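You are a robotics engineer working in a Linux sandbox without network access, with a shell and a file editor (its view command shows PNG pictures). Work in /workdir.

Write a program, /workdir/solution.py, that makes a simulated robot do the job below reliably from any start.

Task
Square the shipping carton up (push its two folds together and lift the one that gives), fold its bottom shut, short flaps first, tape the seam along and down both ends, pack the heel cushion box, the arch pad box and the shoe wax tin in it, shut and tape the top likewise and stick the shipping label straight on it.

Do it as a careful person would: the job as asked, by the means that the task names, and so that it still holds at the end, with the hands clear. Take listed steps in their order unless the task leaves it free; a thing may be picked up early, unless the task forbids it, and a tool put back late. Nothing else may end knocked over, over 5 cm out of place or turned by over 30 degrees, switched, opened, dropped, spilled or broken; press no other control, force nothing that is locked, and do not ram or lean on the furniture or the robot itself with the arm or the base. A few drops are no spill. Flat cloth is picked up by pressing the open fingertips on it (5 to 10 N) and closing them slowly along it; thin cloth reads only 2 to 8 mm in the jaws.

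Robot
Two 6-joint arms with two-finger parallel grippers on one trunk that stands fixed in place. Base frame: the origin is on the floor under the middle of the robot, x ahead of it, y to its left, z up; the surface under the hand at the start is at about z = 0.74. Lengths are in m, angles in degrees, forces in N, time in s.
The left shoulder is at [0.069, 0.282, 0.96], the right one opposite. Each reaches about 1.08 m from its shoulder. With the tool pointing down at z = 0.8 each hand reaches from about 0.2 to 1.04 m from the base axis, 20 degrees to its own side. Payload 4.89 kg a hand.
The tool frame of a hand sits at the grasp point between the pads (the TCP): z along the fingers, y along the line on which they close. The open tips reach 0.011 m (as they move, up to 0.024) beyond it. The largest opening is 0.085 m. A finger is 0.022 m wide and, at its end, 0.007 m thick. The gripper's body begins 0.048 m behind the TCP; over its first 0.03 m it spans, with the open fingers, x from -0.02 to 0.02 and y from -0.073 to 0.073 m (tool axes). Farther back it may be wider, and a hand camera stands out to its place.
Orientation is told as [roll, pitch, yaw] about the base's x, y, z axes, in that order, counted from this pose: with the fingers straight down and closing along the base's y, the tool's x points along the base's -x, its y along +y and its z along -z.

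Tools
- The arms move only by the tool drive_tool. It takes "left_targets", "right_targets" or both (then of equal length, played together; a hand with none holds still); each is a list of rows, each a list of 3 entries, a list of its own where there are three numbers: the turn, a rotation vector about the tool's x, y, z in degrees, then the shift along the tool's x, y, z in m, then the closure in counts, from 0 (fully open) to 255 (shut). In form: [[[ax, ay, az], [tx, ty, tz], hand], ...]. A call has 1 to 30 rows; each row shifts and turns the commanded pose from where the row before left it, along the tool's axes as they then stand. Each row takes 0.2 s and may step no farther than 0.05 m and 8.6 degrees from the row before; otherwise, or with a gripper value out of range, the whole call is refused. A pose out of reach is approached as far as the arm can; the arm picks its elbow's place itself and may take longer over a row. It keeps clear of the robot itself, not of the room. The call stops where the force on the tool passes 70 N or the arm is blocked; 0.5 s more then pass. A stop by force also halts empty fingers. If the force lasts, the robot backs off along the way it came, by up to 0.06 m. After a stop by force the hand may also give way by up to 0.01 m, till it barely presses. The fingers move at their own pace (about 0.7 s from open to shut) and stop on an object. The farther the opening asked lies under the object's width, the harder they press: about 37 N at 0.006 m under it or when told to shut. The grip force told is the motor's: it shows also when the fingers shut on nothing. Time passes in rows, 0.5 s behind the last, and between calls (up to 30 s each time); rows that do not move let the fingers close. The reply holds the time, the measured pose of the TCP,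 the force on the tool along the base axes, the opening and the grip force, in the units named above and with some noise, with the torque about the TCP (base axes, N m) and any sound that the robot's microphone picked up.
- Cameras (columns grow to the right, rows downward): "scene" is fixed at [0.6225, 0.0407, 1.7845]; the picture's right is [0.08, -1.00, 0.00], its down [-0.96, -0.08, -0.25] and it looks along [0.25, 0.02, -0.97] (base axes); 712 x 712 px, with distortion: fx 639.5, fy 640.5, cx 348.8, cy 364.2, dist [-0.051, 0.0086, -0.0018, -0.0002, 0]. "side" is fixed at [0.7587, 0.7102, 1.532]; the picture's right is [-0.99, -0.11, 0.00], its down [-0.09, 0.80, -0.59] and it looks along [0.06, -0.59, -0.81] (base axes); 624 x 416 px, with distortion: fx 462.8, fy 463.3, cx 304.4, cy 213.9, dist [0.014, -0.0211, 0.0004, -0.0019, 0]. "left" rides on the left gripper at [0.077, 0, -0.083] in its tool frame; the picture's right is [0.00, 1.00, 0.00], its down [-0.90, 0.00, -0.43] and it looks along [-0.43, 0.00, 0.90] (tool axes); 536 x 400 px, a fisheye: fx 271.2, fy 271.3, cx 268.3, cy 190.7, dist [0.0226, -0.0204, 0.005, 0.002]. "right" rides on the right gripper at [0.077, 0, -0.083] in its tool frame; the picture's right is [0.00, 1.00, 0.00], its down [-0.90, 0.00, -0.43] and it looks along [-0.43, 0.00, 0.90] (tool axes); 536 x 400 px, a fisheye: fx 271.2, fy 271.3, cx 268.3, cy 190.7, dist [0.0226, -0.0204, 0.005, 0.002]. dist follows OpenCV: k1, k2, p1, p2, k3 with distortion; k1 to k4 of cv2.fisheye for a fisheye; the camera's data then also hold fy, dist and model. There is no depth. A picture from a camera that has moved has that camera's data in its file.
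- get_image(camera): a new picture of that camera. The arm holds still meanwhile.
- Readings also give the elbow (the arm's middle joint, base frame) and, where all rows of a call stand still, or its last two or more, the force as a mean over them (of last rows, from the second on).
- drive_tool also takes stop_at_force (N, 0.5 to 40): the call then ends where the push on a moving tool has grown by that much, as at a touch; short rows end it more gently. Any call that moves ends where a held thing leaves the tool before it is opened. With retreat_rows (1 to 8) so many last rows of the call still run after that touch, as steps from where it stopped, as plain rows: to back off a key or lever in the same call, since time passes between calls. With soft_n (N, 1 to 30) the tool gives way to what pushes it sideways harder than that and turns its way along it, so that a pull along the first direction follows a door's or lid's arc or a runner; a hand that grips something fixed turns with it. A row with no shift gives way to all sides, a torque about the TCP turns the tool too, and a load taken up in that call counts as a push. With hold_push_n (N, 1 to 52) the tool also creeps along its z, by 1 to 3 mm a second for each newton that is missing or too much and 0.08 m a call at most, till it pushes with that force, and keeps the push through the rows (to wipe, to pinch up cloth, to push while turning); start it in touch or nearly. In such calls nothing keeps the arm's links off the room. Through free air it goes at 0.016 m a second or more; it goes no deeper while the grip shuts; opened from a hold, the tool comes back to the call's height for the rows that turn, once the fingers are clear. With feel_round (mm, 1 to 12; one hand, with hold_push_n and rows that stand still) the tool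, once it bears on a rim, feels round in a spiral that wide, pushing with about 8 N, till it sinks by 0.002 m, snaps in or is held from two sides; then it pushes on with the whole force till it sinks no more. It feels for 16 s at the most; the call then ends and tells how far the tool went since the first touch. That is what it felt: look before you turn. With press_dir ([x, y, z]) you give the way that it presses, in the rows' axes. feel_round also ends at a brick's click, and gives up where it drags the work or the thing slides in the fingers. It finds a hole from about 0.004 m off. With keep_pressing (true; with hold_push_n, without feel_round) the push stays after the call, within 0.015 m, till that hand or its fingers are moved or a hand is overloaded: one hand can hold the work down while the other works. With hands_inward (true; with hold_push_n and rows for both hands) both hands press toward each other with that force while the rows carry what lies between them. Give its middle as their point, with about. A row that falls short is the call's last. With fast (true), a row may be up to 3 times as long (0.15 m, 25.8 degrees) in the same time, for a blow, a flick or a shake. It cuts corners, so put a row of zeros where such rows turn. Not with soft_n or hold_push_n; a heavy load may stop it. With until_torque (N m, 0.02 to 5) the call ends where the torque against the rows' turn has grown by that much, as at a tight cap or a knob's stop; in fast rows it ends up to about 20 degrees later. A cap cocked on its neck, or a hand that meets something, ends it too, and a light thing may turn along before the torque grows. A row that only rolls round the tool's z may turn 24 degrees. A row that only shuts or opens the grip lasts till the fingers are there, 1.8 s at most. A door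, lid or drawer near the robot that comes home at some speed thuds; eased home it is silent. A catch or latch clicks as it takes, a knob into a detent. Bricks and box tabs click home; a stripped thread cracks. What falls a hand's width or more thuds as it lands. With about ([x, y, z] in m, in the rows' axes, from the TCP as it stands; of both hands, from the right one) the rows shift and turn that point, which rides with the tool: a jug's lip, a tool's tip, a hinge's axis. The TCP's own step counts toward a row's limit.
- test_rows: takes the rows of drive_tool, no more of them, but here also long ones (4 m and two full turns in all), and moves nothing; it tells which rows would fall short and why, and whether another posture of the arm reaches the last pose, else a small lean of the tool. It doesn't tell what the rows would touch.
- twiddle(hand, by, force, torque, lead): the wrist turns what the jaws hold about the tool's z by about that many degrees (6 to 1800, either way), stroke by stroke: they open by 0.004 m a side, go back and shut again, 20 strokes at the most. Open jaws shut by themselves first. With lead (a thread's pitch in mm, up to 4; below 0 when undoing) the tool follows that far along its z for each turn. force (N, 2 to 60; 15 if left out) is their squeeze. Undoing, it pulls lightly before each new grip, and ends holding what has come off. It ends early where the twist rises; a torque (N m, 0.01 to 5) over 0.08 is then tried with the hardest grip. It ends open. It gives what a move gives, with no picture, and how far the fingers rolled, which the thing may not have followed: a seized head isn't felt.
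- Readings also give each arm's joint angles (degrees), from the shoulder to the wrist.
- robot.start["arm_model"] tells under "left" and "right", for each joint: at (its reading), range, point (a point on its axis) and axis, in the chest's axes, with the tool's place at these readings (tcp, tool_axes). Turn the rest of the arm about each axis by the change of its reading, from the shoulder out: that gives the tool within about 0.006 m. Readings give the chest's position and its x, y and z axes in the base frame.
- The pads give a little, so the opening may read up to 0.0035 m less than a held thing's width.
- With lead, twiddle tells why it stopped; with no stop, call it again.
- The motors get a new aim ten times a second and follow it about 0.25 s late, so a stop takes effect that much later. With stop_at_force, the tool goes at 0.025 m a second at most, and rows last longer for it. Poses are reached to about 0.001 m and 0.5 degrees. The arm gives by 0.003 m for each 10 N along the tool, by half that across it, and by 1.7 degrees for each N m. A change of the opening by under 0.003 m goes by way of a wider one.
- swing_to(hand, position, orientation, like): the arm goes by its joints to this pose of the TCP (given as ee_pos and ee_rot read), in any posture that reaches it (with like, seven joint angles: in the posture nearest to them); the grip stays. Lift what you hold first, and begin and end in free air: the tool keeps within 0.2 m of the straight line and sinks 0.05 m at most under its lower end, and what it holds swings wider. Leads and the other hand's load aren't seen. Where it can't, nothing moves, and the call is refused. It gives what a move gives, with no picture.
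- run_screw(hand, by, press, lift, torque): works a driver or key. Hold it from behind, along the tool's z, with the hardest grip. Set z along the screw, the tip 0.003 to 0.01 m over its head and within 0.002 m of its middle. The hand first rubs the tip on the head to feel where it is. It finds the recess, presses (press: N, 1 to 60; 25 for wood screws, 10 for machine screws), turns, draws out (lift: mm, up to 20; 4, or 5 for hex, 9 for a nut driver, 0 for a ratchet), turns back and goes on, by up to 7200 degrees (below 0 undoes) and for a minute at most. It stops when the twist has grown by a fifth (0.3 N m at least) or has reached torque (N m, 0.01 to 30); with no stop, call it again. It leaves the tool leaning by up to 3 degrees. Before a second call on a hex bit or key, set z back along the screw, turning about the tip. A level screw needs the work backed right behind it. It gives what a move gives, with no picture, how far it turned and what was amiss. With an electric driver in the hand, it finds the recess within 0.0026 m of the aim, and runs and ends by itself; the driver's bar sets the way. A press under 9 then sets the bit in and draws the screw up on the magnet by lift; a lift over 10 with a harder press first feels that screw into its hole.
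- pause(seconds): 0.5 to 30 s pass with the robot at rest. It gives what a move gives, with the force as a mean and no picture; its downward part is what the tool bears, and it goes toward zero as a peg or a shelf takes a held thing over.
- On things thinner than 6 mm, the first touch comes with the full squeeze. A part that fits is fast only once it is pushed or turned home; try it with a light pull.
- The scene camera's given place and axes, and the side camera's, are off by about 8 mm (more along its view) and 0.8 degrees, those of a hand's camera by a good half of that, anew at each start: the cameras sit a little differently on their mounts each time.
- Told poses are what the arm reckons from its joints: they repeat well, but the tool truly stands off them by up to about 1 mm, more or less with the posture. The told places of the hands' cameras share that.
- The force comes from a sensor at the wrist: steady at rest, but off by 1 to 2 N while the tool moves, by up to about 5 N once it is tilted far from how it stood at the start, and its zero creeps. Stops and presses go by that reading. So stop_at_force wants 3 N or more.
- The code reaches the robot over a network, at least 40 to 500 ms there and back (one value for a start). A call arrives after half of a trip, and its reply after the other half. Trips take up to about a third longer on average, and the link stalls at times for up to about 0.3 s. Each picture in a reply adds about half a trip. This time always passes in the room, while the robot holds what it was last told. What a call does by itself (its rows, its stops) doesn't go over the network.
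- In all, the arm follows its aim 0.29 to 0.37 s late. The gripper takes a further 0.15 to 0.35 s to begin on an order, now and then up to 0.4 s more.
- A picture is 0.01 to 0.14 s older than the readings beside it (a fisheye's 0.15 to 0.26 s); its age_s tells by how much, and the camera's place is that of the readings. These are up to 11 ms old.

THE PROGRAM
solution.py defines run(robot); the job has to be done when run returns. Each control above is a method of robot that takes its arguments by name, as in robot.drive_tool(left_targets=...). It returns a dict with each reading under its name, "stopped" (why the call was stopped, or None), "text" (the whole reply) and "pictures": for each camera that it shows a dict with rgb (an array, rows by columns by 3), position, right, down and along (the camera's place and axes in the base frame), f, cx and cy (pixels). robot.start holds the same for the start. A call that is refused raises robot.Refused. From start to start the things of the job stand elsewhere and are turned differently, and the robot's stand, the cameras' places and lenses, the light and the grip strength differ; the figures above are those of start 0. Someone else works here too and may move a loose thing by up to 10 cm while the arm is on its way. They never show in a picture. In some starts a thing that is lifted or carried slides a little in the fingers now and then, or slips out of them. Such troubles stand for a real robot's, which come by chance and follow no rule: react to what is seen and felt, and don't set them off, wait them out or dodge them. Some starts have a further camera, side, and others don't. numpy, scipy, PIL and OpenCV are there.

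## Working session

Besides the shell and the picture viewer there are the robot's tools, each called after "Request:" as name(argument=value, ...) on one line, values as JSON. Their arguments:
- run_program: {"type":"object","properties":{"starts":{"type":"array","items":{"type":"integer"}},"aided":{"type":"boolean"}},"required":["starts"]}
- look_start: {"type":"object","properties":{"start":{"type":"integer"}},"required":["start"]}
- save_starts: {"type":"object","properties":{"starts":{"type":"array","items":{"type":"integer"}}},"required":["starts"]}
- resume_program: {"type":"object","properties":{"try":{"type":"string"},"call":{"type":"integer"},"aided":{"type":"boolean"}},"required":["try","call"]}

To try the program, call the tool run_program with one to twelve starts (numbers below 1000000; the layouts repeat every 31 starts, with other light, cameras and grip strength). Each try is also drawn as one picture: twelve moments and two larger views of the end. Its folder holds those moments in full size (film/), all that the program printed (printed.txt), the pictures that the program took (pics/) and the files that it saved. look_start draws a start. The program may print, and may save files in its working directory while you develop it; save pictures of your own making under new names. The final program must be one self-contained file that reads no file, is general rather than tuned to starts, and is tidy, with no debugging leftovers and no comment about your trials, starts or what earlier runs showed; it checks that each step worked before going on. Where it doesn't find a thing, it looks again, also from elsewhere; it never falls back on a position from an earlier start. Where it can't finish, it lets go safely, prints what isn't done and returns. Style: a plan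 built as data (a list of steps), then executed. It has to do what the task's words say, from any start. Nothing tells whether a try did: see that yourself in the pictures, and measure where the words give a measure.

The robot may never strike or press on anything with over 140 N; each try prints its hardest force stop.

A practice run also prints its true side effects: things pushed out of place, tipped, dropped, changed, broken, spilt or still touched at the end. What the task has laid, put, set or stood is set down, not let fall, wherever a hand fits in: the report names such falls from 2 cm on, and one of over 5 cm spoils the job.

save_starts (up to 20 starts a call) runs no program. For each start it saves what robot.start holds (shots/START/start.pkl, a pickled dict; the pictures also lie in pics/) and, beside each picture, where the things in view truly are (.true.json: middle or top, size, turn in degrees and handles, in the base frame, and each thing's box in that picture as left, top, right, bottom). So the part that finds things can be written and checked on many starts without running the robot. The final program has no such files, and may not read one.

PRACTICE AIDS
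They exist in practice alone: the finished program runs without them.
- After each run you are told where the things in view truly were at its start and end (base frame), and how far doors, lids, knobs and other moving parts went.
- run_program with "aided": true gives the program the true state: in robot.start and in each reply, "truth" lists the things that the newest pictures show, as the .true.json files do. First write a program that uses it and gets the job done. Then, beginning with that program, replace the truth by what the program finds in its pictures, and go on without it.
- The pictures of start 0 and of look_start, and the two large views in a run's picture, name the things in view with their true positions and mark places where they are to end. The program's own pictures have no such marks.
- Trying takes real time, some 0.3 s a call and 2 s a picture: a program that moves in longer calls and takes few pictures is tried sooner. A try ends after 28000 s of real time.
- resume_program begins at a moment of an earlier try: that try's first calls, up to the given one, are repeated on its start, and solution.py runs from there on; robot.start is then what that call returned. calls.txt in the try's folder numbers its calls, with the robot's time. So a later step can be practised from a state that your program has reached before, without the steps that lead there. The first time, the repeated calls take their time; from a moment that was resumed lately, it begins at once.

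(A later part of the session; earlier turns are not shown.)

```bash
cd /workdir; cat dev/core.py
```

```text
import re
from collections import Counter, defaultdict, namedtuple
from contextlib import suppress
from copy import copy
from itertools import product

import cv2
import numpy as np
from scipy.optimize import least_squares
from scipy.spatial.transform import Rotation

X, Y, Z = np.eye(3)
EYE = np.eye(3)
HANDS = ('left', 'right')
SIDE, OTHER = {'left': 1, 'right': -1}, {'left': 'right', 'right': 'left'}
TABLE = 0.74
OPEN = 0.085


class Failure(Exception):
    """A step did not work."""


def require(condition, complaint):
    if not condition:
        raise Failure(complaint)


# ---------------------------------------------------------------- geometry

def vec(*a):
    return np.array(a, float)


def unit(v):
    return np.asarray(v, float) / np.linalg.norm(v)


def cosd(a):
    return np.cos(np.radians(a))


def sind(a):
    return np.sin(np.radians(a))


def wrap(a, period=360):
    return (a + period / 2) % period - period / 2


def rot(axis, deg):
    return Rotation.from_rotvec(unit(axis) * np.radians(deg)).as_matrix()


def turn_between(a, b):
    """Rotation vector (degrees, in a's axes) that takes a to b."""
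    return np.degrees(Rotation.from_matrix(a.T @ b).as_rotvec())


def yawed(deg):
    c, s = cosd(deg), sind(deg)
    return np.array([[c, -s, 0], [s, c, 0], [0, 0, 1]])


def frame(z, x):
    z = unit(z)
    x = unit(x - z * (x @ z))
    return np.column_stack([x, np.cross(z, x), z])


DOWN = np.diag([-1., 1., -1.])


def tip_length(opening):
    """How far the fingertips reach beyond the grasp point."""
    return 0.024 - 0.057 * (1 - np.sqrt(1 - ((opening / 2 - 0.005) / 0.057) ** 2))


class Pose:
    """Place, axes and finger opening of a hand."""

    def __init__(self, p, R, o):
        self.p, self.R, self.o = np.asarray(p, float), R, o

    @staticmethod
    def tip(point, R, o=0.0):
        return Pose(point - R[:, 2] * tip_length(o), R, o)

    def __add__(self, shift):
        return Pose(self.p + shift, self.R, self.o)

    def __sub__(self, shift):
        return self + -shift

    def opened(self, o):
        return Pose(self.p, self.R, o)

    def back(self, distance):
        return self - distance * self.R[:, 2]

    def placed(self, origin, Q):
        return Pose(origin + Q @ self.p, Q @ self.R, self.o)

    def inverse(self):
        """Origin and axes of the outer frame as seen from the hand."""
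        return -self.p @ self.R, self.R.T


# -------------------------------------------------------------- kinematics

SHOULDER = vec(0.06, -0.42, 0.96)
UPPER, FORE, OFFSET, WRIST, TOOL = 0.425, 0.392, 0.134, 0.1, 0.242
LOW = vec(-100, -80, 13, -50, 14, -171)
HIGH = vec(100, 105, 155, 268, 166, 171)


def mirror(hand):
    return vec(1, -SIDE[hand] * 1., 1)


def joints(hand, pose):
    """Joint angles for a pose; out of reach, they leave their working range."""
    m = mirror(hand)
    x, z = pose.R[:, 0] * m, pose.R[:, 2] * m
    d = pose.p * m - TOOL * z - SHOULDER
    q1 = np.arctan2(d[1], d[0]) - np.arcsin(min(1, OFFSET / np.hypot(d[0], d[1])))
    a, n = vec(np.cos(q1), np.sin(q1), 0), vec(-np.sin(q1), np.cos(q1), 0)
    q5 = np.arccos(np.clip(z @ n, -1, 1))
    e = np.cross(z, n) / (np.sin(q5) + 1e-9)
    u, v = (d - WRIST * e) @ a, d[2] - WRIST * e[2]
    q3 = np.arccos(np.clip((u * u + v * v - UPPER ** 2 - FORE ** 2) / (2 * UPPER * FORE), -1, 1))
    q2 = np.arctan2(u, v) - np.arctan2(FORE * np.sin(q3), UPPER + FORE * np.cos(q3))
    q4 = (np.degrees(q2 + q3 - np.arctan2(e @ a, e[2])) + 166) % 360 - 76
    q6 = np.arctan2(np.cross(x, e) @ z, -e @ x)
    return np.degrees([q1, q2, q3, np.radians(q4), q5, q6])


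def slack(q):
    """Degrees by which the joints stay inside their working range."""
    return min((q - LOW).min(), (HIGH - q).min())


def chain(hand, q):
    """Tool place, tool axes and the arm's links (ends and radius) at these joint angles."""
    q1, q2, q3, q4, q5, q6 = np.radians(q)
    a, n = vec(np.cos(q1), np.sin(q1), 0), vec(-np.sin(q1), np.cos(q1), 0)
    elbow = SHOULDER + UPPER * (np.sin(q2) * a + np.cos(q2) * Z)
    w1 = elbow + FORE * (np.sin(q2 + q3) * a + np.cos(q2 + q3) * Z)
    phi = q2 + q3 - q4 + np.pi / 2
    e, f = np.sin(phi) * a + np.cos(phi) * Z, np.cos(phi) * a - np.sin(phi) * Z
    w = w1 + OFFSET * n + WRIST * e
    z = np.cos(q5) * n + np.sin(q5) * f
    x = -e * np.cos(q6) + (np.cos(q5) * f - np.sin(q5) * n) * -np.sin(q6)
    m = mirror(hand)
    ends = np.array([(SHOULDER + 0.138 * n, elbow + 0.138 * n), (elbow + 0.138 * n, elbow - 0.02 * n),
                     (elbow + 0.007 * n, w1 + 0.007 * n), (w1 - 0.02 * n, w1 + OFFSET * n),
                     (w1 + OFFSET * n - 0.02 * e, w), (w - 0.02 * z, w + 0.11 * z)]) * m
    x, z = x * m, z * m
    return w * m + TOOL * z, np.column_stack([x, np.cross(z, x), z]), ends


LINK_BALLS = [(i, t, r) for i, (count, r) in enumerate(
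    ((9, .06), (4, .06), (11, .046), (5, .046), (4, .044), (5, .042))) for t in np.linspace(0, 1, count)]
LINK_INDEX, LINK_SHARE, LINK_RADIUS = (np.array(c) for c in zip(*LINK_BALLS))


def balls_along(a, b, r, spacing=1.0):
    a, b = np.array(a, float), np.array(b, float)
    count = int(np.linalg.norm(b - a) / max(r * spacing, 0.008)) + 2
    return np.c_[np.linspace(a, b, count), np.full(count, r)]


def hand_balls(o, known={}):
    """The gripper and its camera as balls (x, y, z, radius) in the tool frame."""
    o = round(o, 3)
    if o not in known:
        t, k = tip_length(o), o / OPEN
        parts = [((0, 0, -0.14), (0, 0, -0.105), 0.0385), ((0, -0.02, -0.082), (0, 0.02, -0.082), 0.02),
                 ((0.084, 0, -0.098), (0.084, 0, -0.098), 0.024), ((0.03, 0, -0.125), (0.08, 0, -0.115), 0.012)]
        for s in (-1, 1):
            for x in (-0.007, 0.007):
                knee = (x, s * (o / 2 + 0.0257), t - 0.051)
                parts += [((x, s * (o / 2 + 0.0035), t - 0.004), (x, s * (o / 2 + 0.0035), t - 0.036), 0.004),
                          ((x, s * (o / 2 + 0.007), t - 0.035), knee, 0.006),
                          (knee, (x, s * (0.0552 + 0.007 * k), -0.0635 - 0.024 * k ** 1.5), 0.007),
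                          ((2 * x, s * (o / 2 + 0.0077), t - 0.0445), (2 * x, s * 0.0132, -0.0775), 0.006)]
        known[o] = np.vstack([balls_along(*part, spacing=1.5) for part in parts])
    return known[o]


def moved_balls(balls, origin, R):
    return np.c_[origin + balls[:, :3] @ R.T, balls[:, 3]]


def arm_balls(hand, q, o, load=None):
    p, R, ends = chain(hand, q)
    links = ends[LINK_INDEX, 0] + (ends[LINK_INDEX, 1] - ends[LINK_INDEX, 0]) * LINK_SHARE[:, None]
    tool = hand_balls(o) if load is None else np.vstack([hand_balls(o), load])
    return np.vstack([np.c_[links, LINK_RADIUS], moved_balls(tool, p, R)])


def ball_gap(a, b):
    square = (a[:, :3] ** 2).sum(1)[:, None] + (b[:, :3] ** 2).sum(1) - 2 * a[:, :3] @ b[:, :3].T
    return (np.sqrt(np.maximum(square, 0)) - a[:, 3:] - b[:, 3]).min()


class Blocks:
    """The boxes or cylinders that enclose some prisms, each given by the corners of its floor and its lid."""

    def __init__(self, prisms):
        self.R = np.array([frame(high[0] - low[0], low[1] - low[0]) for low, high in prisms])
        local = [corners.reshape(-1, 3) @ R for corners, R in zip(prisms, self.R)]
        low, high = np.array([p.min(0) for p in local]), np.array([p.max(0) for p in local])
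        self.middle, self.half = (low + high)[:, None] / 2, (high - low)[:, None] / 2
        self.cylinders = [i for i, corners in enumerate(prisms) if corners.shape[1] > 4]

    def gap(self, balls):
        d = np.abs(balls[:, :3] @ self.R - self.middle)
        for i in self.cylinders:
            d[i, :, 0], d[i, :, 1] = np.hypot(d[i, :, 0], d[i, :, 1]), 0
        d -= self.half
        return (np.sqrt((np.maximum(d, 0) ** 2).sum(2)) + np.minimum(d.max(2), 0) - balls[:, 3]).min()


# ------------------------------------------------------------------ motion

ROW_SHIFT, ROW_TURN, MAX_ROWS = 0.048, 8.4, 30
AXIAL_GIVE, SIDE_GIVE = 0.00035, 0.00044
JOINT_WEIGHT = vec(1.6, 1.6, 1.2, 1, 1, 0.8)
PARKED = {hand: Pose(vec(0.62, 0.42 * SIDE[hand], 1.08), DOWN, OPEN) for hand in HANDS}


def line(a, b, step=ROW_SHIFT, turn=ROW_TURN, count=None):
    """Poses from a (left out) to b."""
    spin = turn_between(a.R, b.R)
    count = count or row_count(a, b, step, turn)
    return [Pose(a.p + (b.p - a.p) * f, a.R @ Rotation.from_rotvec(np.radians(spin * f)).as_matrix(), b.o)
            for f in np.arange(1, count + 1) / count]


def row_count(a, b, step=ROW_SHIFT, turn=ROW_TURN):
    need = max(np.linalg.norm(b.p - a.p) / step, np.linalg.norm(turn_between(a.R, b.R)) / turn)
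    return max(1, int(np.ceil(need - 1e-6)))


class Rig:
    """The two arms, with a model of what stands around them."""

    def __init__(self, robot):
        self.robot = robot
        self.reading = robot.start
        self.room, self.sounds = {}, ''
        self.load = dict.fromkeys(HANDS)
        self.aim = {h: self.measured(h) for h in HANDS}
        self.random = np.random.default_rng(1)

    def measured(self, hand):
        angles = Rotation.from_euler('xyz', self.reading[hand + '_ee_rot'], degrees=True)
        return Pose(self.reading[hand + '_ee_pos'], angles.as_matrix() @ DOWN, self.opening(hand))

    def opening(self, hand):
        return float(np.clip(self.reading[hand + '_opening'], 0, OPEN))

    def force(self, hand):
        return np.array(self.reading[hand + '_contact_force'])

    def torque(self, hand):
        return np.array(self.reading[hand + '_ft_torque'])

    def heard(self, sound):
        return re.search(r'\b%s\b' % sound, self.sounds) is not None

    def pause(self, seconds=0.5):
        self.reading = self.robot.pause(seconds=seconds)

    def settle(self, free_hands):
        """Lets the arms come to rest. A stop leaves their aim a little uncertain; a hand in free air shows it."""
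        self.pause()
        for hand in free_hands:
            aim, measured = self.aim[hand], self.measured(hand)
            if row_count(aim, measured, 0.0015, 0.8) > 1:
                self.aim[hand] = measured.opened(aim.o)

    def play(self, tracks, may_stop=False, **options):
        """Drives the hands through their rows of poses; tells whether they got through unstopped."""
        length, first = max(len(t) for t in tracks.values()), 0
        while first < length:
            targets, meant, last = {}, dict(self.aim), min(first + MAX_ROWS, length)
            for hand, track in tracks.items():
                rows, at = [], self.aim[hand]
                for i in range(first, last):
                    to = track[min(i, len(track) - 1)]
                    rows.append([turn_between(at.R, to.R).round(4).tolist(), (at.R.T @ (to.p - at.p)).round(6).tolist(),
                                 int(np.clip(round(255 * (1 - to.o / OPEN)), 0, 255))])
                    at = to
                targets[hand + '_targets'], meant[hand] = rows, at
            self.reading = self.robot.drive_tool(**targets, **options)
            self.aim.update(meant)
            self.sounds += ''.join(re.findall(r'heard:(.*)', self.reading['text']))
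            stopped, short = self.reading['stopped'], 'out of reach' in self.reading['text']
            for hand in HANDS:
                if stopped or hand + ' hand out of reach' in self.reading['text']:
                    self.aim[hand] = self.measured(hand).opened(self.aim[hand].o)
            require(not short, 'a hand fell short of its aim')
            if stopped:
                row = re.search(r'row (\d+) \((left|right) hand\): the held thing left', stopped)
                if row and self.load[row[2]] is None:
                    first = min(first + int(row[1]), length - 1)
                    rest = [{h: tracks[h][min(i, len(tracks[h]) - 1)] if h in tracks else meant[h] for h in HANDS}
                            for i in range(first, length)]
                    return self.move(*rest, may_stop=may_stop, **options)
                require(may_stop or 'stop_at_force' in options, 'a move was ' + stopped.split(';')[0])
                return False
            first = last
        return True

    def move(self, *stations, step=ROW_SHIFT, turn=ROW_TURN, dwell=0, **options):
        """Straight moves through stations, each a dict of hand: pose."""
        hands = [h for h in HANDS if any(h in s for s in stations)]
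        tracks = {h: [self.aim[h]] for h in hands}
        for station in stations:
            pairs = {h: (tracks[h][-1], station.get(h, tracks[h][-1])) for h in hands}
            count = max(row_count(a, b, step, turn) for a, b in pairs.values())
            for h, (a, b) in pairs.items():
                tracks[h] += line(a, b, count=count)
        return self.play({h: t[1:] + t[-1:] * dwell for h, t in tracks.items()}, **options)

    def grip(self, **openings):
        return self.move({h: self.aim[h].opened(o) for h, o in openings.items()}, may_stop=True)

    def bear_down(self, hand, force, idle):
        """Adjusts a hand that presses downward until it does so with about this force."""
        for _ in range(3):
            missing = force - (self.force(hand) - idle)[2]
            if abs(missing) > 3:
                self.move({hand: self.aim[hand] - Z * np.clip(missing * AXIAL_GIVE, -0.004, 0.004)}, dwell=2)

    def body(self, hand, pose=None):
        pose = pose or self.aim[hand]
        return arm_balls(hand, joints(hand, pose), pose.o, self.load[hand])

    def room_gap(self, balls, ignore=()):
        return min(blocks.gap(balls) for name, blocks in self.room.items() if name not in ignore)

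    def leeway(self, stations, ignore=(), floor=-1.0):
        """The least gap at these stations; a degree that a joint has to spare counts as 2 mm."""
        least = 1.0
        for station in stations:
            for hand, pose in station.items():
                least = min(least, slack(joints(hand, pose)) * 0.002)
            if least > floor:
                bodies = [self.body(hand, pose) for hand, pose in station.items()]
                least = min(least, self.room_gap(np.vstack(bodies), ignore), ball_gap(*bodies) if len(bodies) > 1 else 1)
            if least <= floor:
                break
        return least

    def choose(self, options, stations, ignore=(), enough=0.02):
        """The first option whose stations leave enough leeway, else the one that leaves most."""
        best, most = None, -1.0
        for option in options:
            leeway = self.leeway(stations(option), ignore, most)
            if leeway > most:
                best, most = option, leeway
            if most >= enough:
                break
        require(most > -0.002, 'there is no room for the arms')
        return best

    def travel(self, goals, margin=0.025):
        """Brings hands to their goal poses, clear of the room and of each other; an idle hand makes way if it must."""
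        for hand, goal in goals.items():
            require(slack(joints(hand, goal)) > -6, 'a pose is out of reach for the %s hand' % hand)
        idle = [h for h in HANDS if h not in goals and self.load[h] is None and self.room_gap(self.body(h)) > 0.03]
        for order in (list(goals), idle + list(goals)[::-1]):
            where, tracks = dict(self.aim), {}
            for hand in order:
                other, goal = OTHER[hand], goals.get(hand, PARKED[hand])
                way = self.find_way(hand, where[hand], goal, self.body(other, where[other]), margin)
                if way is None:
                    break
                tracks[hand], where[hand] = way, goal
            else:
                return self.play(self.interleave(tracks, margin))
        raise Failure('no clear way for the arms')

    def interleave(self, tracks, margin):
        """Lets the second hand start as early as it can without meeting the first."""
        if len(tracks) < 2:
            return tracks
        (a, first), (b, second) = tracks.items()
        balls_a, balls_b = [self.body(a, p) for p in first], [self.body(b, p) for p in second]
        least = min(margin, ball_gap(balls_a[-1], balls_b[-1]), ball_gap(self.body(a), self.body(b))) - 0.003
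        for wait in range(0, len(first), 3):
            if all(ball_gap(balls_a[min(i + wait, len(first) - 1)], balls_b[min(i, len(second) - 1)]) > least
                   for i in range(max(len(second), len(first) - wait))):
                break
        else:
            wait = len(first)
        return {a: first, b: [self.aim[b]] * wait + second}

    def find_way(self, hand, start, goal, other, margin):
        """Rows of poses from start to goal, found in joint space; None if there is no way."""
        def gaps(q, o):
            balls = arm_balls(hand, q, o, self.load[hand])
            return np.array([ball_gap(balls, other)] + [blocks.gap(balls) for blocks in self.room.values()])

        def clear(q):
            ease = min(np.abs(q - q0).max(), np.abs(q - q1).max()) * 0.002
            return all((gaps(q, o) >= np.minimum(margin, least + ease)).all() for o in openings)

        def free(a, b):
            count = int(np.abs((b - a) * JOINT_WEIGHT).max() / 2.5) + 2
            shares = np.linspace(0, 1, count)[1:]
            return all(clear(a + (b - a) * f) for f in np.r_[shares[2::4], np.delete(shares, np.s_[2::4])])

        def length(path):
            return sum(np.linalg.norm((b - a) * JOINT_WEIGHT) for a, b in zip(path, path[1:]))

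        def escapes(pose):
            shifts = [Z * 0.04, Z * 0.1, Z * 0.2, Z * 0.3, -0.07 * pose.R[:, 2], -0.14 * pose.R[:, 2] + 0.05 * Z,
                      vec(-0.1, 0, 0.12), vec(-0.15, 0.1 * SIDE[hand], 0.22), vec(0, 0.1 * SIDE[hand], 0.1)]
            found = [joints(hand, pose + s) for s in shifts]
            return [joints(hand, pose)] + [q for q in found if slack(q) > 0]

        q0, q1 = joints(hand, start), joints(hand, goal)
        openings = {start.o, goal.o} if self.load[hand] is None else {self.opening(hand)}
        least = np.min([gaps(q, o) for q in (q0, q1) for o in openings], axis=0) - 0.003
        if least[0] < -0.003:
            return None
        outs = [q for q in escapes(start) if free(q0, q)]
        ins = [q for q in escapes(goal) if free(q, q1)]
        paths = sorted(([q0, a, b, q1] for a in outs for b in ins), key=length)
        path = next((p for p in paths if free(p[1], p[2])), None)
        for _ in range(400 if path is None and outs and ins else 0):
            a, b = outs[self.random.integers(len(outs))], ins[self.random.integers(len(ins))]
            middle = (a + b) / 2 + self.random.normal(0, 1, 6) * vec(15, 15, 18, 25, 25, 30)
            if slack(middle) > 0 and clear(middle) and free(a, middle) and free(middle, b):
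                path = [q0, a, middle, b, q1]
                break
        if path is None:
            return None
        rows, last = [], start
        fine = [a + (b - a) * f for a, b in zip(path, path[1:])
                for f in np.linspace(0, 1, int(np.abs((b - a) * JOINT_WEIGHT).max() / 0.7) + 2)[1:]]
        poses = [Pose(*chain(hand, q)[:2], goal.o) for q in fine[:-1]] + [goal]
        corners = [np.abs(q[None] - np.array(path[1:-1])).max(1).min() < 1e-9 for q in fine]
        for pose, following, corner in zip(poses, poses[1:], corners):
            if row_count(last, following) > 1 or (corner and row_count(last, pose, 0.01, 2) > 1):
                rows.append(pose)
                last = pose
        return rows + line(last, goal)
```

```bash
cd /workdir; cat dev/sight.py
```

```text
# ------------------------------------------------------------------ shapes

BOARD, LENGTH, WIDTH, FLAP = 0.0035, 0.22, 0.18, 0.09
SHORT_HINGE, LONG_HINGE = 0.047, 0.051
HALF_LENGTH, HALF_WIDTH, HALF_HEIGHT = LENGTH / 2 + BOARD, WIDTH / 2 + BOARD, LONG_HINGE + BOARD / 2
LYING, BOTTOM_UP, TURNED, TOP_UP = 0, 90, 180, 270
FLAPS_OPEN, SHORT_FOLDED, LONG_FOLDED, FLAPS_SHUT = FLAP_STATES = (0, 0), (72, 0), (85, 50), (90, 90)
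LABEL_LENGTH, LABEL_WIDTH, FEEDER_HEIGHT = 0.138, 0.092, 0.075
ORDER_BOARD = vec(0.15, 0.22, 0.009)
ROLL, HANDLE, GUN_HEIGHT, ROLL_TOP = vec(-0.1063, 0.0623, 0), vec(-0.2324, 0.0346, 0), 0.029, 0.0266
SQUARE = np.array([[[-1, -1, z], [1, -1, z], [1, 1, z], [-1, 1, z]] for z in (-1, 1)]) / 2
ROUND = np.array([[[cosd(a), sind(a), z] for a in range(0, 360, 12)] for z in (-1, 1)]) / 2

Part = namedtuple('Part', 'corners colour outlined', defaults=(None, True))


def block(centre, size, R=EYE, form=SQUARE):
    return centre + (form * size) @ R.T


def placed(parts, origin, R):
    return [part._replace(corners=origin + part.corners @ R.T) for part in parts]


def all_corners(parts):
    return np.vstack([part.corners.reshape(-1, 3) for part in parts])


def carton_parts(shear, bottom, top):
    """Walls and flaps round the carton's middle: x toward its top, y along it, z from front to back."""
    slant = vec(0, -cosd(shear), sind(shear))
    parts = []
    for sign in (-1, 1):
        for is_long, along, out, middle in ((0, slant, np.cross(slant, X), Y * LENGTH / 2), (1, Y, Z, slant * WIDTH / 2)):
            length, hinge = (LENGTH, LONG_HINGE) if is_long else (WIDTH, SHORT_HINGE)
            out, middle = sign * out, sign * (middle + out * BOARD / 2)
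            parts.append(Part(block(middle, (2 * hinge, length + 0.002, BOARD), np.column_stack([X, along, out])), 'card'))
            for end, angles in ((-X, bottom), (X, top)):
                c, s = cosd(angles[is_long]), sind(angles[is_long])
                axes = np.column_stack([end * c - out * s, along, out * c + end * s])
                centre = middle + end * hinge + axes[:, 0] * FLAP / 2
                parts.append(Part(block(centre, (FLAP, length - 0.005, BOARD), axes), 'card'))
    return parts


class Thing:
    """Something on the bench: place is x, y, yaw and whatever else its shape depends on."""
    spread, grain, least_share = (0.05, 0.05, 30), 0.008, 0.6
    turns = np.arange(-90, 90, 12)

    def __init__(self, name, *place):
        self.name, self.place = name, np.array(place or (0, 0, 0), float)
        self.elsewhere, self.dropped = [], False

    def foot(self):
        return vec(self.place[0], self.place[1], TABLE)

    def middle(self):
        return all_corners(self.parts()).mean(0)

    def axes(self):
        return yawed(self.place[2])

    def parts(self, place=None):
        place = self.place if place is None else place
        return placed(self.shape(*place[3:]), vec(place[0], place[1], TABLE), yawed(place[2]))

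    def is_near(self, place, distance, angle):
        return np.linalg.norm(self.place[:2] - place[:2]) < distance and abs(wrap(self.place[2] - place[2])) < angle

    def spreads(self, rigid):
        """How far each part of its place is free to change in a fit; a rigid fit doesn't let it bend."""
        return self.spread

    def other_shapes(self):
        """Its place with each other shape that it might have."""
        return []

    def postures(self, place):
        """A place with each posture in which it may have come to rest there."""
        return [place]

    def shape_in_hand(self):
        return self.shape(*self.place[3:])

    def sidestep(self):
        """How the open fingers, once they are down beside it, move to where they grip it."""
        return np.zeros(3)


class Carton(Thing):
    """Its place goes on with the angle between its walls, those of its upper flaps, and how far it is tipped."""
    grain, least_share, turns = 0.012, 0.5, np.arange(-48, 49, 8)
    opened, bottom_shut = False, False

    shear = property(lambda self: self.place[3])
    flaps = property(lambda self: self.place[4:6])
    tipped = property(lambda self: self.place[6])

    def spreads(self, rigid):
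        bends = (3 if self.bottom_shut else 15 * self.opened,) + (15 * self.is_standing(),) * 2
        return self.spread + (() if rigid else bends)

    def is_standing(self):
        return self.tipped in (BOTTOM_UP, TOP_UP)

    def shape(self, shear, short, long, tipped):
        bottom = (short, long) if tipped == BOTTOM_UP else (90 * self.bottom_shut,) * 2
        top = (short, long) if tipped == TOP_UP else (0, 0)
        return placed(carton_parts(shear, bottom, top), Z * self.height(shear, tipped), rot(Y, tipped))

    @staticmethod
    def height(shear, tipped):
        """How high the middle of its walls is over the bench."""
        return {BOTTOM_UP: LONG_HINGE + FLAP, TOP_UP: HALF_HEIGHT}.get(tipped, BOARD + WIDTH / 2 * sind(shear))

    def middle(self):
        return self.foot() + Z * self.height(self.shear, self.tipped)

    def front(self):
        """The middle of the wall on which it lies."""
        return self.foot() + self.axes()[:, 1] * WIDTH / 2 * cosd(self.shear)

    def sheared(self, shear):
        """Its place with the walls at another angle."""
        foot = self.front() - self.axes()[:, 1] * WIDTH / 2 * cosd(shear)
        return np.r_[foot[:2], self.place[2], shear, self.place[4:]]

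    def top(self):
        """Origin and axes of its upper face as it stands: x along the seam, y across it."""
        return self.middle() + Z * HALF_HEIGHT, yawed(self.place[2] + 90)

    def other_shapes(self):
        if self.is_standing():
            return [np.r_[self.place[:4], flaps, self.tipped] for flaps in FLAP_STATES if np.abs(self.flaps - flaps).max() > 15]
        return [self.sheared(shear) for shear in range(5, 100, 15) if self.opened and not self.bottom_shut]


class Article(Thing):
    """A box of the order; its place goes on with the height at which it stands and how far it has rolled over."""
    least_share, play, most_turn, righting = 0.45, (0.02, 0.003, 0.01, 15), 25, 0
    form, falls = SQUARE, ((0, 0), (0, 90))

    def __init__(self, name, size, colour):
        super().__init__(name, 0, 0, 0, ORDER_BOARD[2], 0)
        self.size, self.colour = np.array(size), 'printed ' + colour

    def extent(self, rolled):
        return np.abs(rot(X, rolled)) @ self.size

    def shape(self, lift, rolled):
        return [Part(block(Z * (lift + self.extent(rolled)[2] / 2), self.size, rot(X, rolled), self.form), self.colour)]

    def postures(self, place):
        return [np.r_[place[:2], place[2] + turn, place[3], rolled] for turn, rolled in self.falls] if self.dropped else [place]

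    def grip_turns(self):
        return 90, 270


class Tin(Article):
    spread, turns = (0.05, 0.05), np.zeros(1)
    form, falls = ROUND, ((0, 0), (0, 180), *product(range(0, 180, 15), [90]))

    def shape(self, lift, rolled):
        label = Part(block(Z * (lift + self.size[2]), (0.046, 0.046, 0.0004), form=ROUND), 'white')
        return super().shape(lift, rolled) + ([] if rolled else [label])

    def grip_turns(self):
        return super().grip_turns() if self.place[4] == 90 else range(0, 360, 15)


class OrderBoard(Thing):
    def shape(self):
        return [Part(block(Z * ORDER_BOARD[2] / 2, ORDER_BOARD), 'card')]


class Gun(Thing):
    """The tape gun on its side, placed by its roller: x toward its nose, y toward its blade."""
    turns, play, most_turn, righting = np.arange(-180, 180, 9), (0.01, 0.001, 0.001, 20), 8, 30

    def shape(self):
        return placed([Part(block(ROLL + ROLL_TOP * Z, (0.0726, 0.0726, 0.0004), form=ROUND), 'red'),
                       Part(block(HANDLE, (0.126, 0.0197, 0.0234)), 'red'),
                       Part(block(ROLL, (0.104, 0.104, 0.051), form=ROUND), None, False),
                       Part(block(vec(-0.02, 0.01, 0), (0.064, 0.044, 0.058)), None, False)], Z * GUN_HEIGHT, EYE)

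    def shape_in_hand(self):
        return self.shape()[:1]

    def spot(self, point):
        return self.foot() + self.axes() @ point + Z * GUN_HEIGHT

    def sidestep(self):
        """The fingers come up against the roll, which keeps the gun from tipping between them."""
        return self.axes()[:, 0] * 0.009


class Label(Thing):
    """The shipping label; its place goes on with the height at which it lies."""
    turns = np.arange(-60, 61, 10)

    def shape(self, height):
        return [Part(block(Z * height, (LABEL_LENGTH, LABEL_WIDTH, 0.0004)), 'white')]


class Feeder(Label):
    """The label feeder, placed by the label that it holds out."""
    spread = Label.spread + (0.003,)

    def shape(self, height):
        body = block(vec(0.014, 0, height / 2 - 0.0005), (0.118, 0.12, height - 0.001))
        return super().shape(height) + [Part(body, None, False)]


class Held(Thing):
    """A thing in a hand; its place is how far it has slid along the tool's axes and turned between the pads."""

    def __init__(self, thing, grasp, balls):
        super().__init__(thing.name, 0, 0, 0, 0)
        self.thing, self.pose, self.balls = thing, grasp, moved_balls(balls, *grasp.inverse())
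        self.gripped, self.spread = placed(thing.shape_in_hand(), *grasp.inverse()), thing.play

    def load(self):
        """The room that it takes up, as balls in the tool frame."""
        return moved_balls(self.balls, self.place[:3], rot(Y, self.place[3]))

    def parts(self, place=None):
        place = self.place if place is None else place
        return placed(placed(self.gripped, place[:3], rot(Y, place[3])), self.pose.p, self.pose.R)

    def other_shapes(self):
        return [vec(0, 0, 0, turn) for turn in (-25, 25, -50, 50)]

    def carrying(self, pose):
        """The hand's pose that brings the thing to where this pose would, had it not slid."""
        R = pose.R @ rot(Y, -np.clip(self.place[3], -self.thing.righting, self.thing.righting))
        return Pose(pose.p - R @ (self.place[:3] * (1, 0, 1)), R, pose.o)


# ------------------------------------------------------------------ vision

COLOURS = {'card': (1, 0.5, 0, -0.12, 0.3), 'red': (1, -0.4, 0, 0.05, 0.55), 'yellow': (-0.3, 1, 0, 0.47, 0.77),
           'blue': (-0.3, -1, 0, -0.15, 0.25), 'white': (0, -1, 1, -0.2, 0.3)}
MAT_TONE = vec(-0.3, 0.25, 0)
EDGE_BLEED = defaultdict(lambda: 0.55, {'printed red': -1.3})
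CAMERA_SLACK = {'scene': (0.008, 0.8), 'left': (0.005, 0.5), 'right': (0.005, 0.5)}


def ramp(value, low, high):
    return np.clip((value - low) / (high - low), 0, 1)


def faces(corners):
    """Outward normals of a prism's sides, floor and lid, and a point of each."""
    low, high = corners
    edges = np.roll(low, -1, 0) - low
    lid = np.cross(edges[0], edges[1])
    normals, points = np.vstack([np.cross(edges, high[0] - low[0]), lid, lid]), np.vstack([low, low[0], high[0]])
    return normals * np.sign(((points - corners.mean((0, 1))) * normals).sum(1))[:, None], points


def ray_depths(eye, rays, corners):
    """How far each ray goes before it meets a prism."""
    normals, points = faces(corners)
    closing = rays @ normals.T
    depth = ((points - eye) * normals).sum(1) / np.where(closing == 0, 1e-30, closing)
    enter, leave = np.where(closing < 0, depth, 0).max(1), np.where(closing < 0, np.inf, depth).min(1)
    return np.where(enter < leave, enter, np.inf)


class View:
    """A picture, its camera, and a mask of where the arms leave it free."""

    def __init__(self, name, picture, arms, fixes, mats):
        self.name, self.fixes, self.maps = name, fixes, {}
        self.told = np.array(picture['position']), np.array([picture[k] for k in ('right', 'down', 'along')])
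        self.focus, self.centre = vec(picture['f'], picture.get('fy', picture['f'])), vec(picture['cx'], picture['cy'])
        self.fisheye = picture.get('model') == 'fisheye'
        self.dist = np.r_[picture.get('dist', []), np.zeros(5)]
        logs = np.log(cv2.GaussianBlur(np.asarray(picture['rgb'], np.float32), (0, 0), 0.8) + 4)
        self.tone = logs @ np.array([[1, 0, 0], [-1, 1, 1], [0, -1, 0]], np.float32)
        self.free = self.mask(arms)
        if name not in mats:
            mats[name] = self.mat_tone()
        self.tone += (MAT_TONE - mats[name]).astype(np.float32)

    def pose(self, fix=None):
        fix = self.fixes[self.name] if fix is None else fix
        position, axes = self.told
        return position + fix[:3] @ axes, Rotation.from_rotvec(fix[3:], degrees=True).as_matrix() @ axes

    def project(self, points, fix=None):
        position, axes = self.pose(fix)
        x, y, z = np.moveaxis((points - position) @ axes.T, -1, 0)
        k = self.dist
        if self.fisheye:
            r = np.hypot(x, y) + 1e-12
            a = np.arctan2(r, z)
            b = np.minimum(a * a, 1.8)
            scale = a * (1 + b * (k[0] + b * (k[1] + b * (k[2] + b * k[3])))) / r
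            flat = x * scale, y * scale
        else:
            x, y = x / np.maximum(z, 1e-3), y / np.maximum(z, 1e-3)
            b = np.minimum(x * x + y * y, 1)
            scale = 1 + b * (k[0] + b * (k[1] + b * k[4]))
            flat = x * scale + 2 * k[2] * x * y + k[3] * (b + 2 * x * x), y * scale + k[2] * (b + 2 * y * y) + 2 * k[3] * x * y
        return np.stack(flat, -1) * self.focus + self.centre

    def mask(self, arms):
        free = np.zeros(self.tone.shape[:2], np.uint8)
        cv2.circle(free, tuple(self.centre.astype(int)), int(self.focus[0] * (1.03 if self.fisheye else 2)), 1, -1)
        free[:3], free[-3:], free[:, :3], free[:, -3:] = 0, 0, 0, 0
        eye, axes = self.pose()
        rays = arms[:, :3] - eye
        distance = np.linalg.norm(rays, axis=1)
        ahead = (rays @ axes[2] > 0.3 * distance) & (distance > arms[:, 3] + 0.015)
        rays, radius = rays[ahead] / distance[ahead, None], ((arms[:, 3] + 0.004) / distance + 0.008)[ahead]
        across = np.cross(rays, axes[0])
        rims = rays[:, None] + 2 * radius[:, None, None] * (ROUND[0, ::3, :2] @ np.stack([across, np.cross(rays, across)], 1))
        for rim in self.project(eye + rims):
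            cv2.fillConvexPoly(free, rim.clip(-5000, 5000).astype(np.int32), 0)
        return free.astype(np.float32)

    def mat_tone(self):
        """The colour of the green bench mat, which serves as the white balance."""
        grid = np.stack(np.meshgrid(np.arange(0.62, 1.0, 0.01), np.arange(-0.55, 0.6, 0.01), TABLE), -1).reshape(-1, 1, 3)
        pixels = self.project(grid)
        tones = self.read(self.tone, pixels)[self.read(self.free, pixels) > 0.5]
        tones = tones[(tones[:, 1] > np.median(tones[:, 1]) - 0.25) & (tones[:, 2] > np.median(tones[:, 2]) - 0.8)]
        return np.median(tones[tones[:, 0] < np.percentile(tones[:, 0], 40)], axis=0)

    @staticmethod
    def read(image, pixels):
        return cv2.remap(image, pixels.astype(np.float32), None, cv2.INTER_LINEAR)

    def share(self, colour):
        """For each pixel, from 0 to 1, how much it shows of a colour."""
        if colour not in self.maps and colour.startswith('printed '):
            ground = self.share(colour.split()[1])
            near = cv2.dilate(cv2.blur(ground, (3, 3)), cv2.getStructuringElement(cv2.MORPH_ELLIPSE, (25, 25)))
            both = np.maximum(ground, self.share('white') * ramp(near, 0.2, 0.6))
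            self.maps[colour] = cv2.morphologyEx(both, cv2.MORPH_CLOSE, np.ones((3, 3), np.uint8))
        elif colour not in self.maps:
            *weights, low, high = COLOURS[colour]
            lit = ramp(self.tone[..., 2] + np.maximum(self.tone[..., 0], 0)
                       + np.maximum(-self.tone[..., 1], 0), -1.3, -0.9)
            self.maps[colour] = (ramp(self.tone @ np.array(weights), low, high) * lit).astype(np.float32)
        return self.maps[colour]

    def cover(self, points, colour):
        """How much of a colour shows at some points, on average."""
        pixels = self.project(points)
        return (self.read(self.share(colour), pixels) * self.read(self.free, pixels)).mean()

    def tape_contrast(self, points, normal):
        """How much more amber the inner two of four points on a face are than the outer two; None if they aren't seen."""
        pixels = self.project(points[None])
        if unit(self.pose()[0] - points[1]) @ normal < 0.25 or self.read(self.free, pixels).min() < 0.5:
            return None
        amber = self.read(cv2.blur(self.tone[..., 1], (3, 3)), pixels)[0]
        return amber[1:3].min() - amber[::3].mean()

    def outline(self, parts, others=(), spacing=0.008):
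        """Points where a shape stands out against its background, as shares between two of its corners."""
        eye, rows, first = self.pose()[0], [], 0
        for index, part in enumerate(parts):
            n = part.corners.shape[1]
            if part.outlined:
                normals, points = faces(part.corners)
                front, flat = ((eye - points) * normals).sum(1) > 0, part.corners.reshape(-1, 3)
                for i in range(n):
                    j = (i + 1) % n
                    for a, b, face in ((i, j, n), (n + i, n + j, n + 1), (j, n + j, j)):
                        count = int(np.linalg.norm(flat[a] - flat[b]) / spacing + 0.6) if front[i] != front[face] else 0
                        rows += [(first + a, first + b, (c + 0.5) / count, index) for c in range(count)]
            first += 2 * n
        marks = Marks(self, np.array(rows).reshape(-1, 4), parts)
        colours = np.array([str(part.colour) for part in parts])
        keep = np.ones(len(rows), bool)
        for offset in (0.5, 3):
            rays = marks.points + marks.outward * (offset * marks.pixel)[:, None] - eye
            for part in parts:
                depth = ray_depths(eye, rays, part.corners)
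                keep &= (depth == np.inf) | ((depth > 0.97) & (colours[marks.part] != str(part.colour)))
            for part in others:
                keep &= ray_depths(eye, rays, part.corners) > 0.97
        return Marks(self, marks.rows[keep], parts)


class Marks:
    """Outline points of a shape in one view, and where the picture shows an edge near each."""

    def __init__(self, view, rows, parts):
        self.view, self.rows, self.part = view, rows, rows[:, 3].astype(int)
        self.colours = np.array([str(part.colour) for part in parts])[self.part]
        corners = all_corners(parts)
        self.points = self.at(corners)
        rays = self.points - view.pose()[0]
        self.pixel = np.linalg.norm(rays, axis=1) / view.focus[0]
        self.along = corners[rows[:, 1].astype(int)] - self.points
        outward = np.cross(self.along, rays)
        middles = np.array([part.corners.mean((0, 1)) for part in parts])[self.part]
        side = np.sign(((self.points - middles) * outward).sum(1))
        self.outward = outward * (side / np.linalg.norm(outward, axis=1))[:, None]

    def at(self, corners):
        a, b = corners[self.rows[:, 0].astype(int)], corners[self.rows[:, 1].astype(int)]
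        return a + (b - a) * self.rows[:, 2:3]

    def read(self, pixels):
        values = np.zeros(pixels.shape[:2], np.float32)
        for colour in set(self.colours):
            values[self.colours == colour] = self.view.read(self.view.share(colour), pixels[self.colours == colour])
        return values

    def measure(self, reach):
        """Looks for the edge within reach of each point."""
        view, count = self.view, len(self.rows)
        start = view.project(self.points)
        tangent = view.project(self.points + 0.01 * self.along) - start
        tangent /= np.linalg.norm(tangent, axis=1)[:, None] + 1e-12
        self.normal = tangent[:, ::-1] * (1, -1)
        self.normal *= np.sign(((view.project(self.points + 0.001 * self.outward) - start) * self.normal).sum(1))[:, None]
        steps = np.clip(reach / self.pixel, 3, 40)[:, None] * np.linspace(-2, 2, 49)
        pixels = start[:, None] + steps[..., None] * self.normal[:, None]
        profile = sum(self.read(pixels + shift * tangent[:, None]) for shift in (-1.5, 0, 1.5)) / 3
        sums = np.cumsum(profile, axis=1)
        middle = np.arange(12, 37)
        narrow, wide = ((2 * sums[:, middle] - sums[:, middle - w] - sums[:, middle + w] - profile[:, middle]
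                         + profile[:, middle - w]) / w for w in (4, 11))
        best = np.argmax(np.minimum(narrow * 1.5, wide) * (1 - 0.3 * np.linspace(-1, 1, 25) ** 2) + 0.3 * narrow, axis=1)
        index = np.arange(count)
        near = (best + 12)[:, None] + np.arange(-9, 9)
        drop = np.maximum(profile[index[:, None], near] - profile[index[:, None], near + 1], 0) ** 1.5
        drop *= np.hanning(20)[1:-1]
        offset = ((steps[index[:, None], near] + steps[index[:, None], near + 1]) / 2 * drop).sum(1) / (drop.sum(1) + 1e-9)
        self.edge = start + (offset - [EDGE_BLEED[colour] for colour in self.colours])[:, None] * self.normal
        self.seen = view.read(view.free, pixels[:, 16:33:8]).min(1) > 0.5
        self.found = self.seen & (wide[index, best] > 0.25)
        return self

    def errors(self, corners, fix=None):
        """Distances in pixels between the shape's outline and the edges found."""
        return ((self.view.project(self.at(corners), fix) - self.edge) * self.normal).sum(1)[self.found]


Fit = namedtuple('Fit', 'place share firmness seen')


def measured_marks(views, parts, others, reach):
    marks = [view.outline(parts, others) for view in views]
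    return [m.measure(reach) for m in marks if len(m.rows)]


def refine(thing, place, views, others=(), rigid=False):
    """Fits a thing's outline to the pictures; tells how much of it agrees and how firmly that fixes the place."""
    spread = np.array(thing.spreads(rigid), float)
    loose = np.flatnonzero(spread)
    start, offsets = np.array(place, float), np.zeros(len(loose))

    def moved(offsets):
        result = start.copy()
        result[loose] += offsets * spread[loose]
        return result

    for reach in (0.016, 0.008, 0.004):
        marks = measured_marks(views, thing.parts(moved(offsets)), others, reach)
        if sum(m.found.sum() for m in marks) < 8:
            return Fit(start, 0, 0, sum(m.seen.sum() for m in marks))

        def errors(offsets):
            corners = all_corners(thing.parts(moved(offsets)))
            return np.concatenate([m.errors(corners) for m in marks] + [offsets * reach * 400])

        result = least_squares(errors, offsets, loss='soft_l1', f_scale=reach * 100, max_nfev=8, x_scale='jac')
        offsets = result.x.clip(-1.6, 1.6)
    place = moved(offsets)
    corners = all_corners(thing.parts(place))
    good = [np.abs(m.errors(corners)) < np.maximum(1.3, 0.0025 / m.pixel[m.found]) for m in marks]
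    normals = np.vstack([m.outward[m.found][g] for m, g in zip(marks, good)])[:, :2]
    seen = sum(m.seen.sum() for m in marks)
    return Fit(place, len(normals) / seen, np.linalg.eigvalsh(normals.T @ normals)[0], seen)


def best_fit(fit, rivals, lead):
    """A fit, unless a rival agrees clearly better with the pictures."""
    return max([fit, *rivals], key=lambda one: one.share * one.seen / (one.seen + 10) + lead * (one is fit))


def search(thing, views, centre, extent, count=3):
    """The few places round a central one at which the pictures look most like the thing."""
    yaws = centre[2] + thing.turns
    xs, ys = (np.arange(c - e, c + e + 1e-6, thing.grain) for c, e in zip(centre, extent))
    shifts = np.stack(np.meshgrid(xs - centre[0], ys - centre[1], 0.0, indexing='ij'), -1).reshape(-1, 3)
    scores = np.zeros((len(yaws), len(shifts)))
    for score, yaw in zip(scores, yaws):
        parts = thing.parts(np.r_[centre[:2], yaw, centre[3:]])
        for view in views:
            marks = view.outline(parts)
            if len(marks.rows):
                marks = Marks(view, marks.rows[::len(marks.rows) // 28 + 1], parts)
                inner, outer = (view.project((marks.points + side * thing.grain * marks.outward)[:, None] + shifts)
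                                for side in (-0.8, 0.8))
                score += ((marks.read(inner) - marks.read(outer)) * view.read(view.free, outer)).mean(0)
    places = []
    for _ in range(count):
        i, j = np.unravel_index(scores.argmax(), scores.shape)
        places.append(np.r_[centre[:2] + shifts[j, :2], yaws[i], centre[3:]])
        scores[:, np.linalg.norm(shifts - shifts[j], axis=1) < 3 * thing.grain] = -1
    return places


def calibrate(sightings, fixes):
    """Finds how the cameras truly sit. A sighting is a model of the carton, some views of it and what else they show."""
    scale = np.array([np.repeat(CAMERA_SLACK[name], 3) for name in fixes])
    first = np.array([carton.place for carton, _, _ in sightings])

    def unpacked(state):
        offsets = np.pad(state[scale.size:].reshape(-1, 6) * (0.05, 0.05, 30, 5, 10, 10), ((0, 0), (0, 1)))
        return dict(zip(fixes, state[:scale.size].reshape(-1, 6) * scale)), first + offsets

    def errors(state):
        trial, places = unpacked(state)
        corners = [all_corners(carton.parts(place)) for (carton, _, _), place in zip(sightings, places)]
        pixels = np.concatenate([m.errors(c, trial[m.view.name]) for c, some in zip(corners, marks) for m in some])
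        return np.r_[pixels / (1 + (pixels / (300 * reach)) ** 2) ** 0.25, 2 * state]

    state = np.r_[(np.array(list(fixes.values())) / scale).ravel(), np.zeros(6 * len(sightings))]
    for reach in [0.04] * (len(sightings) == 1) + [0.02, 0.008, 0.004, 0.003]:
        marks = [measured_marks(views, carton.parts(), others, reach) for carton, views, others in sightings]
        state = least_squares(errors, state, max_nfev=8, x_scale='jac').x
        trial, places = unpacked(state)
        fixes.update(trial)
        for (carton, _, _), place in zip(sightings, places):
            carton.place = place
```

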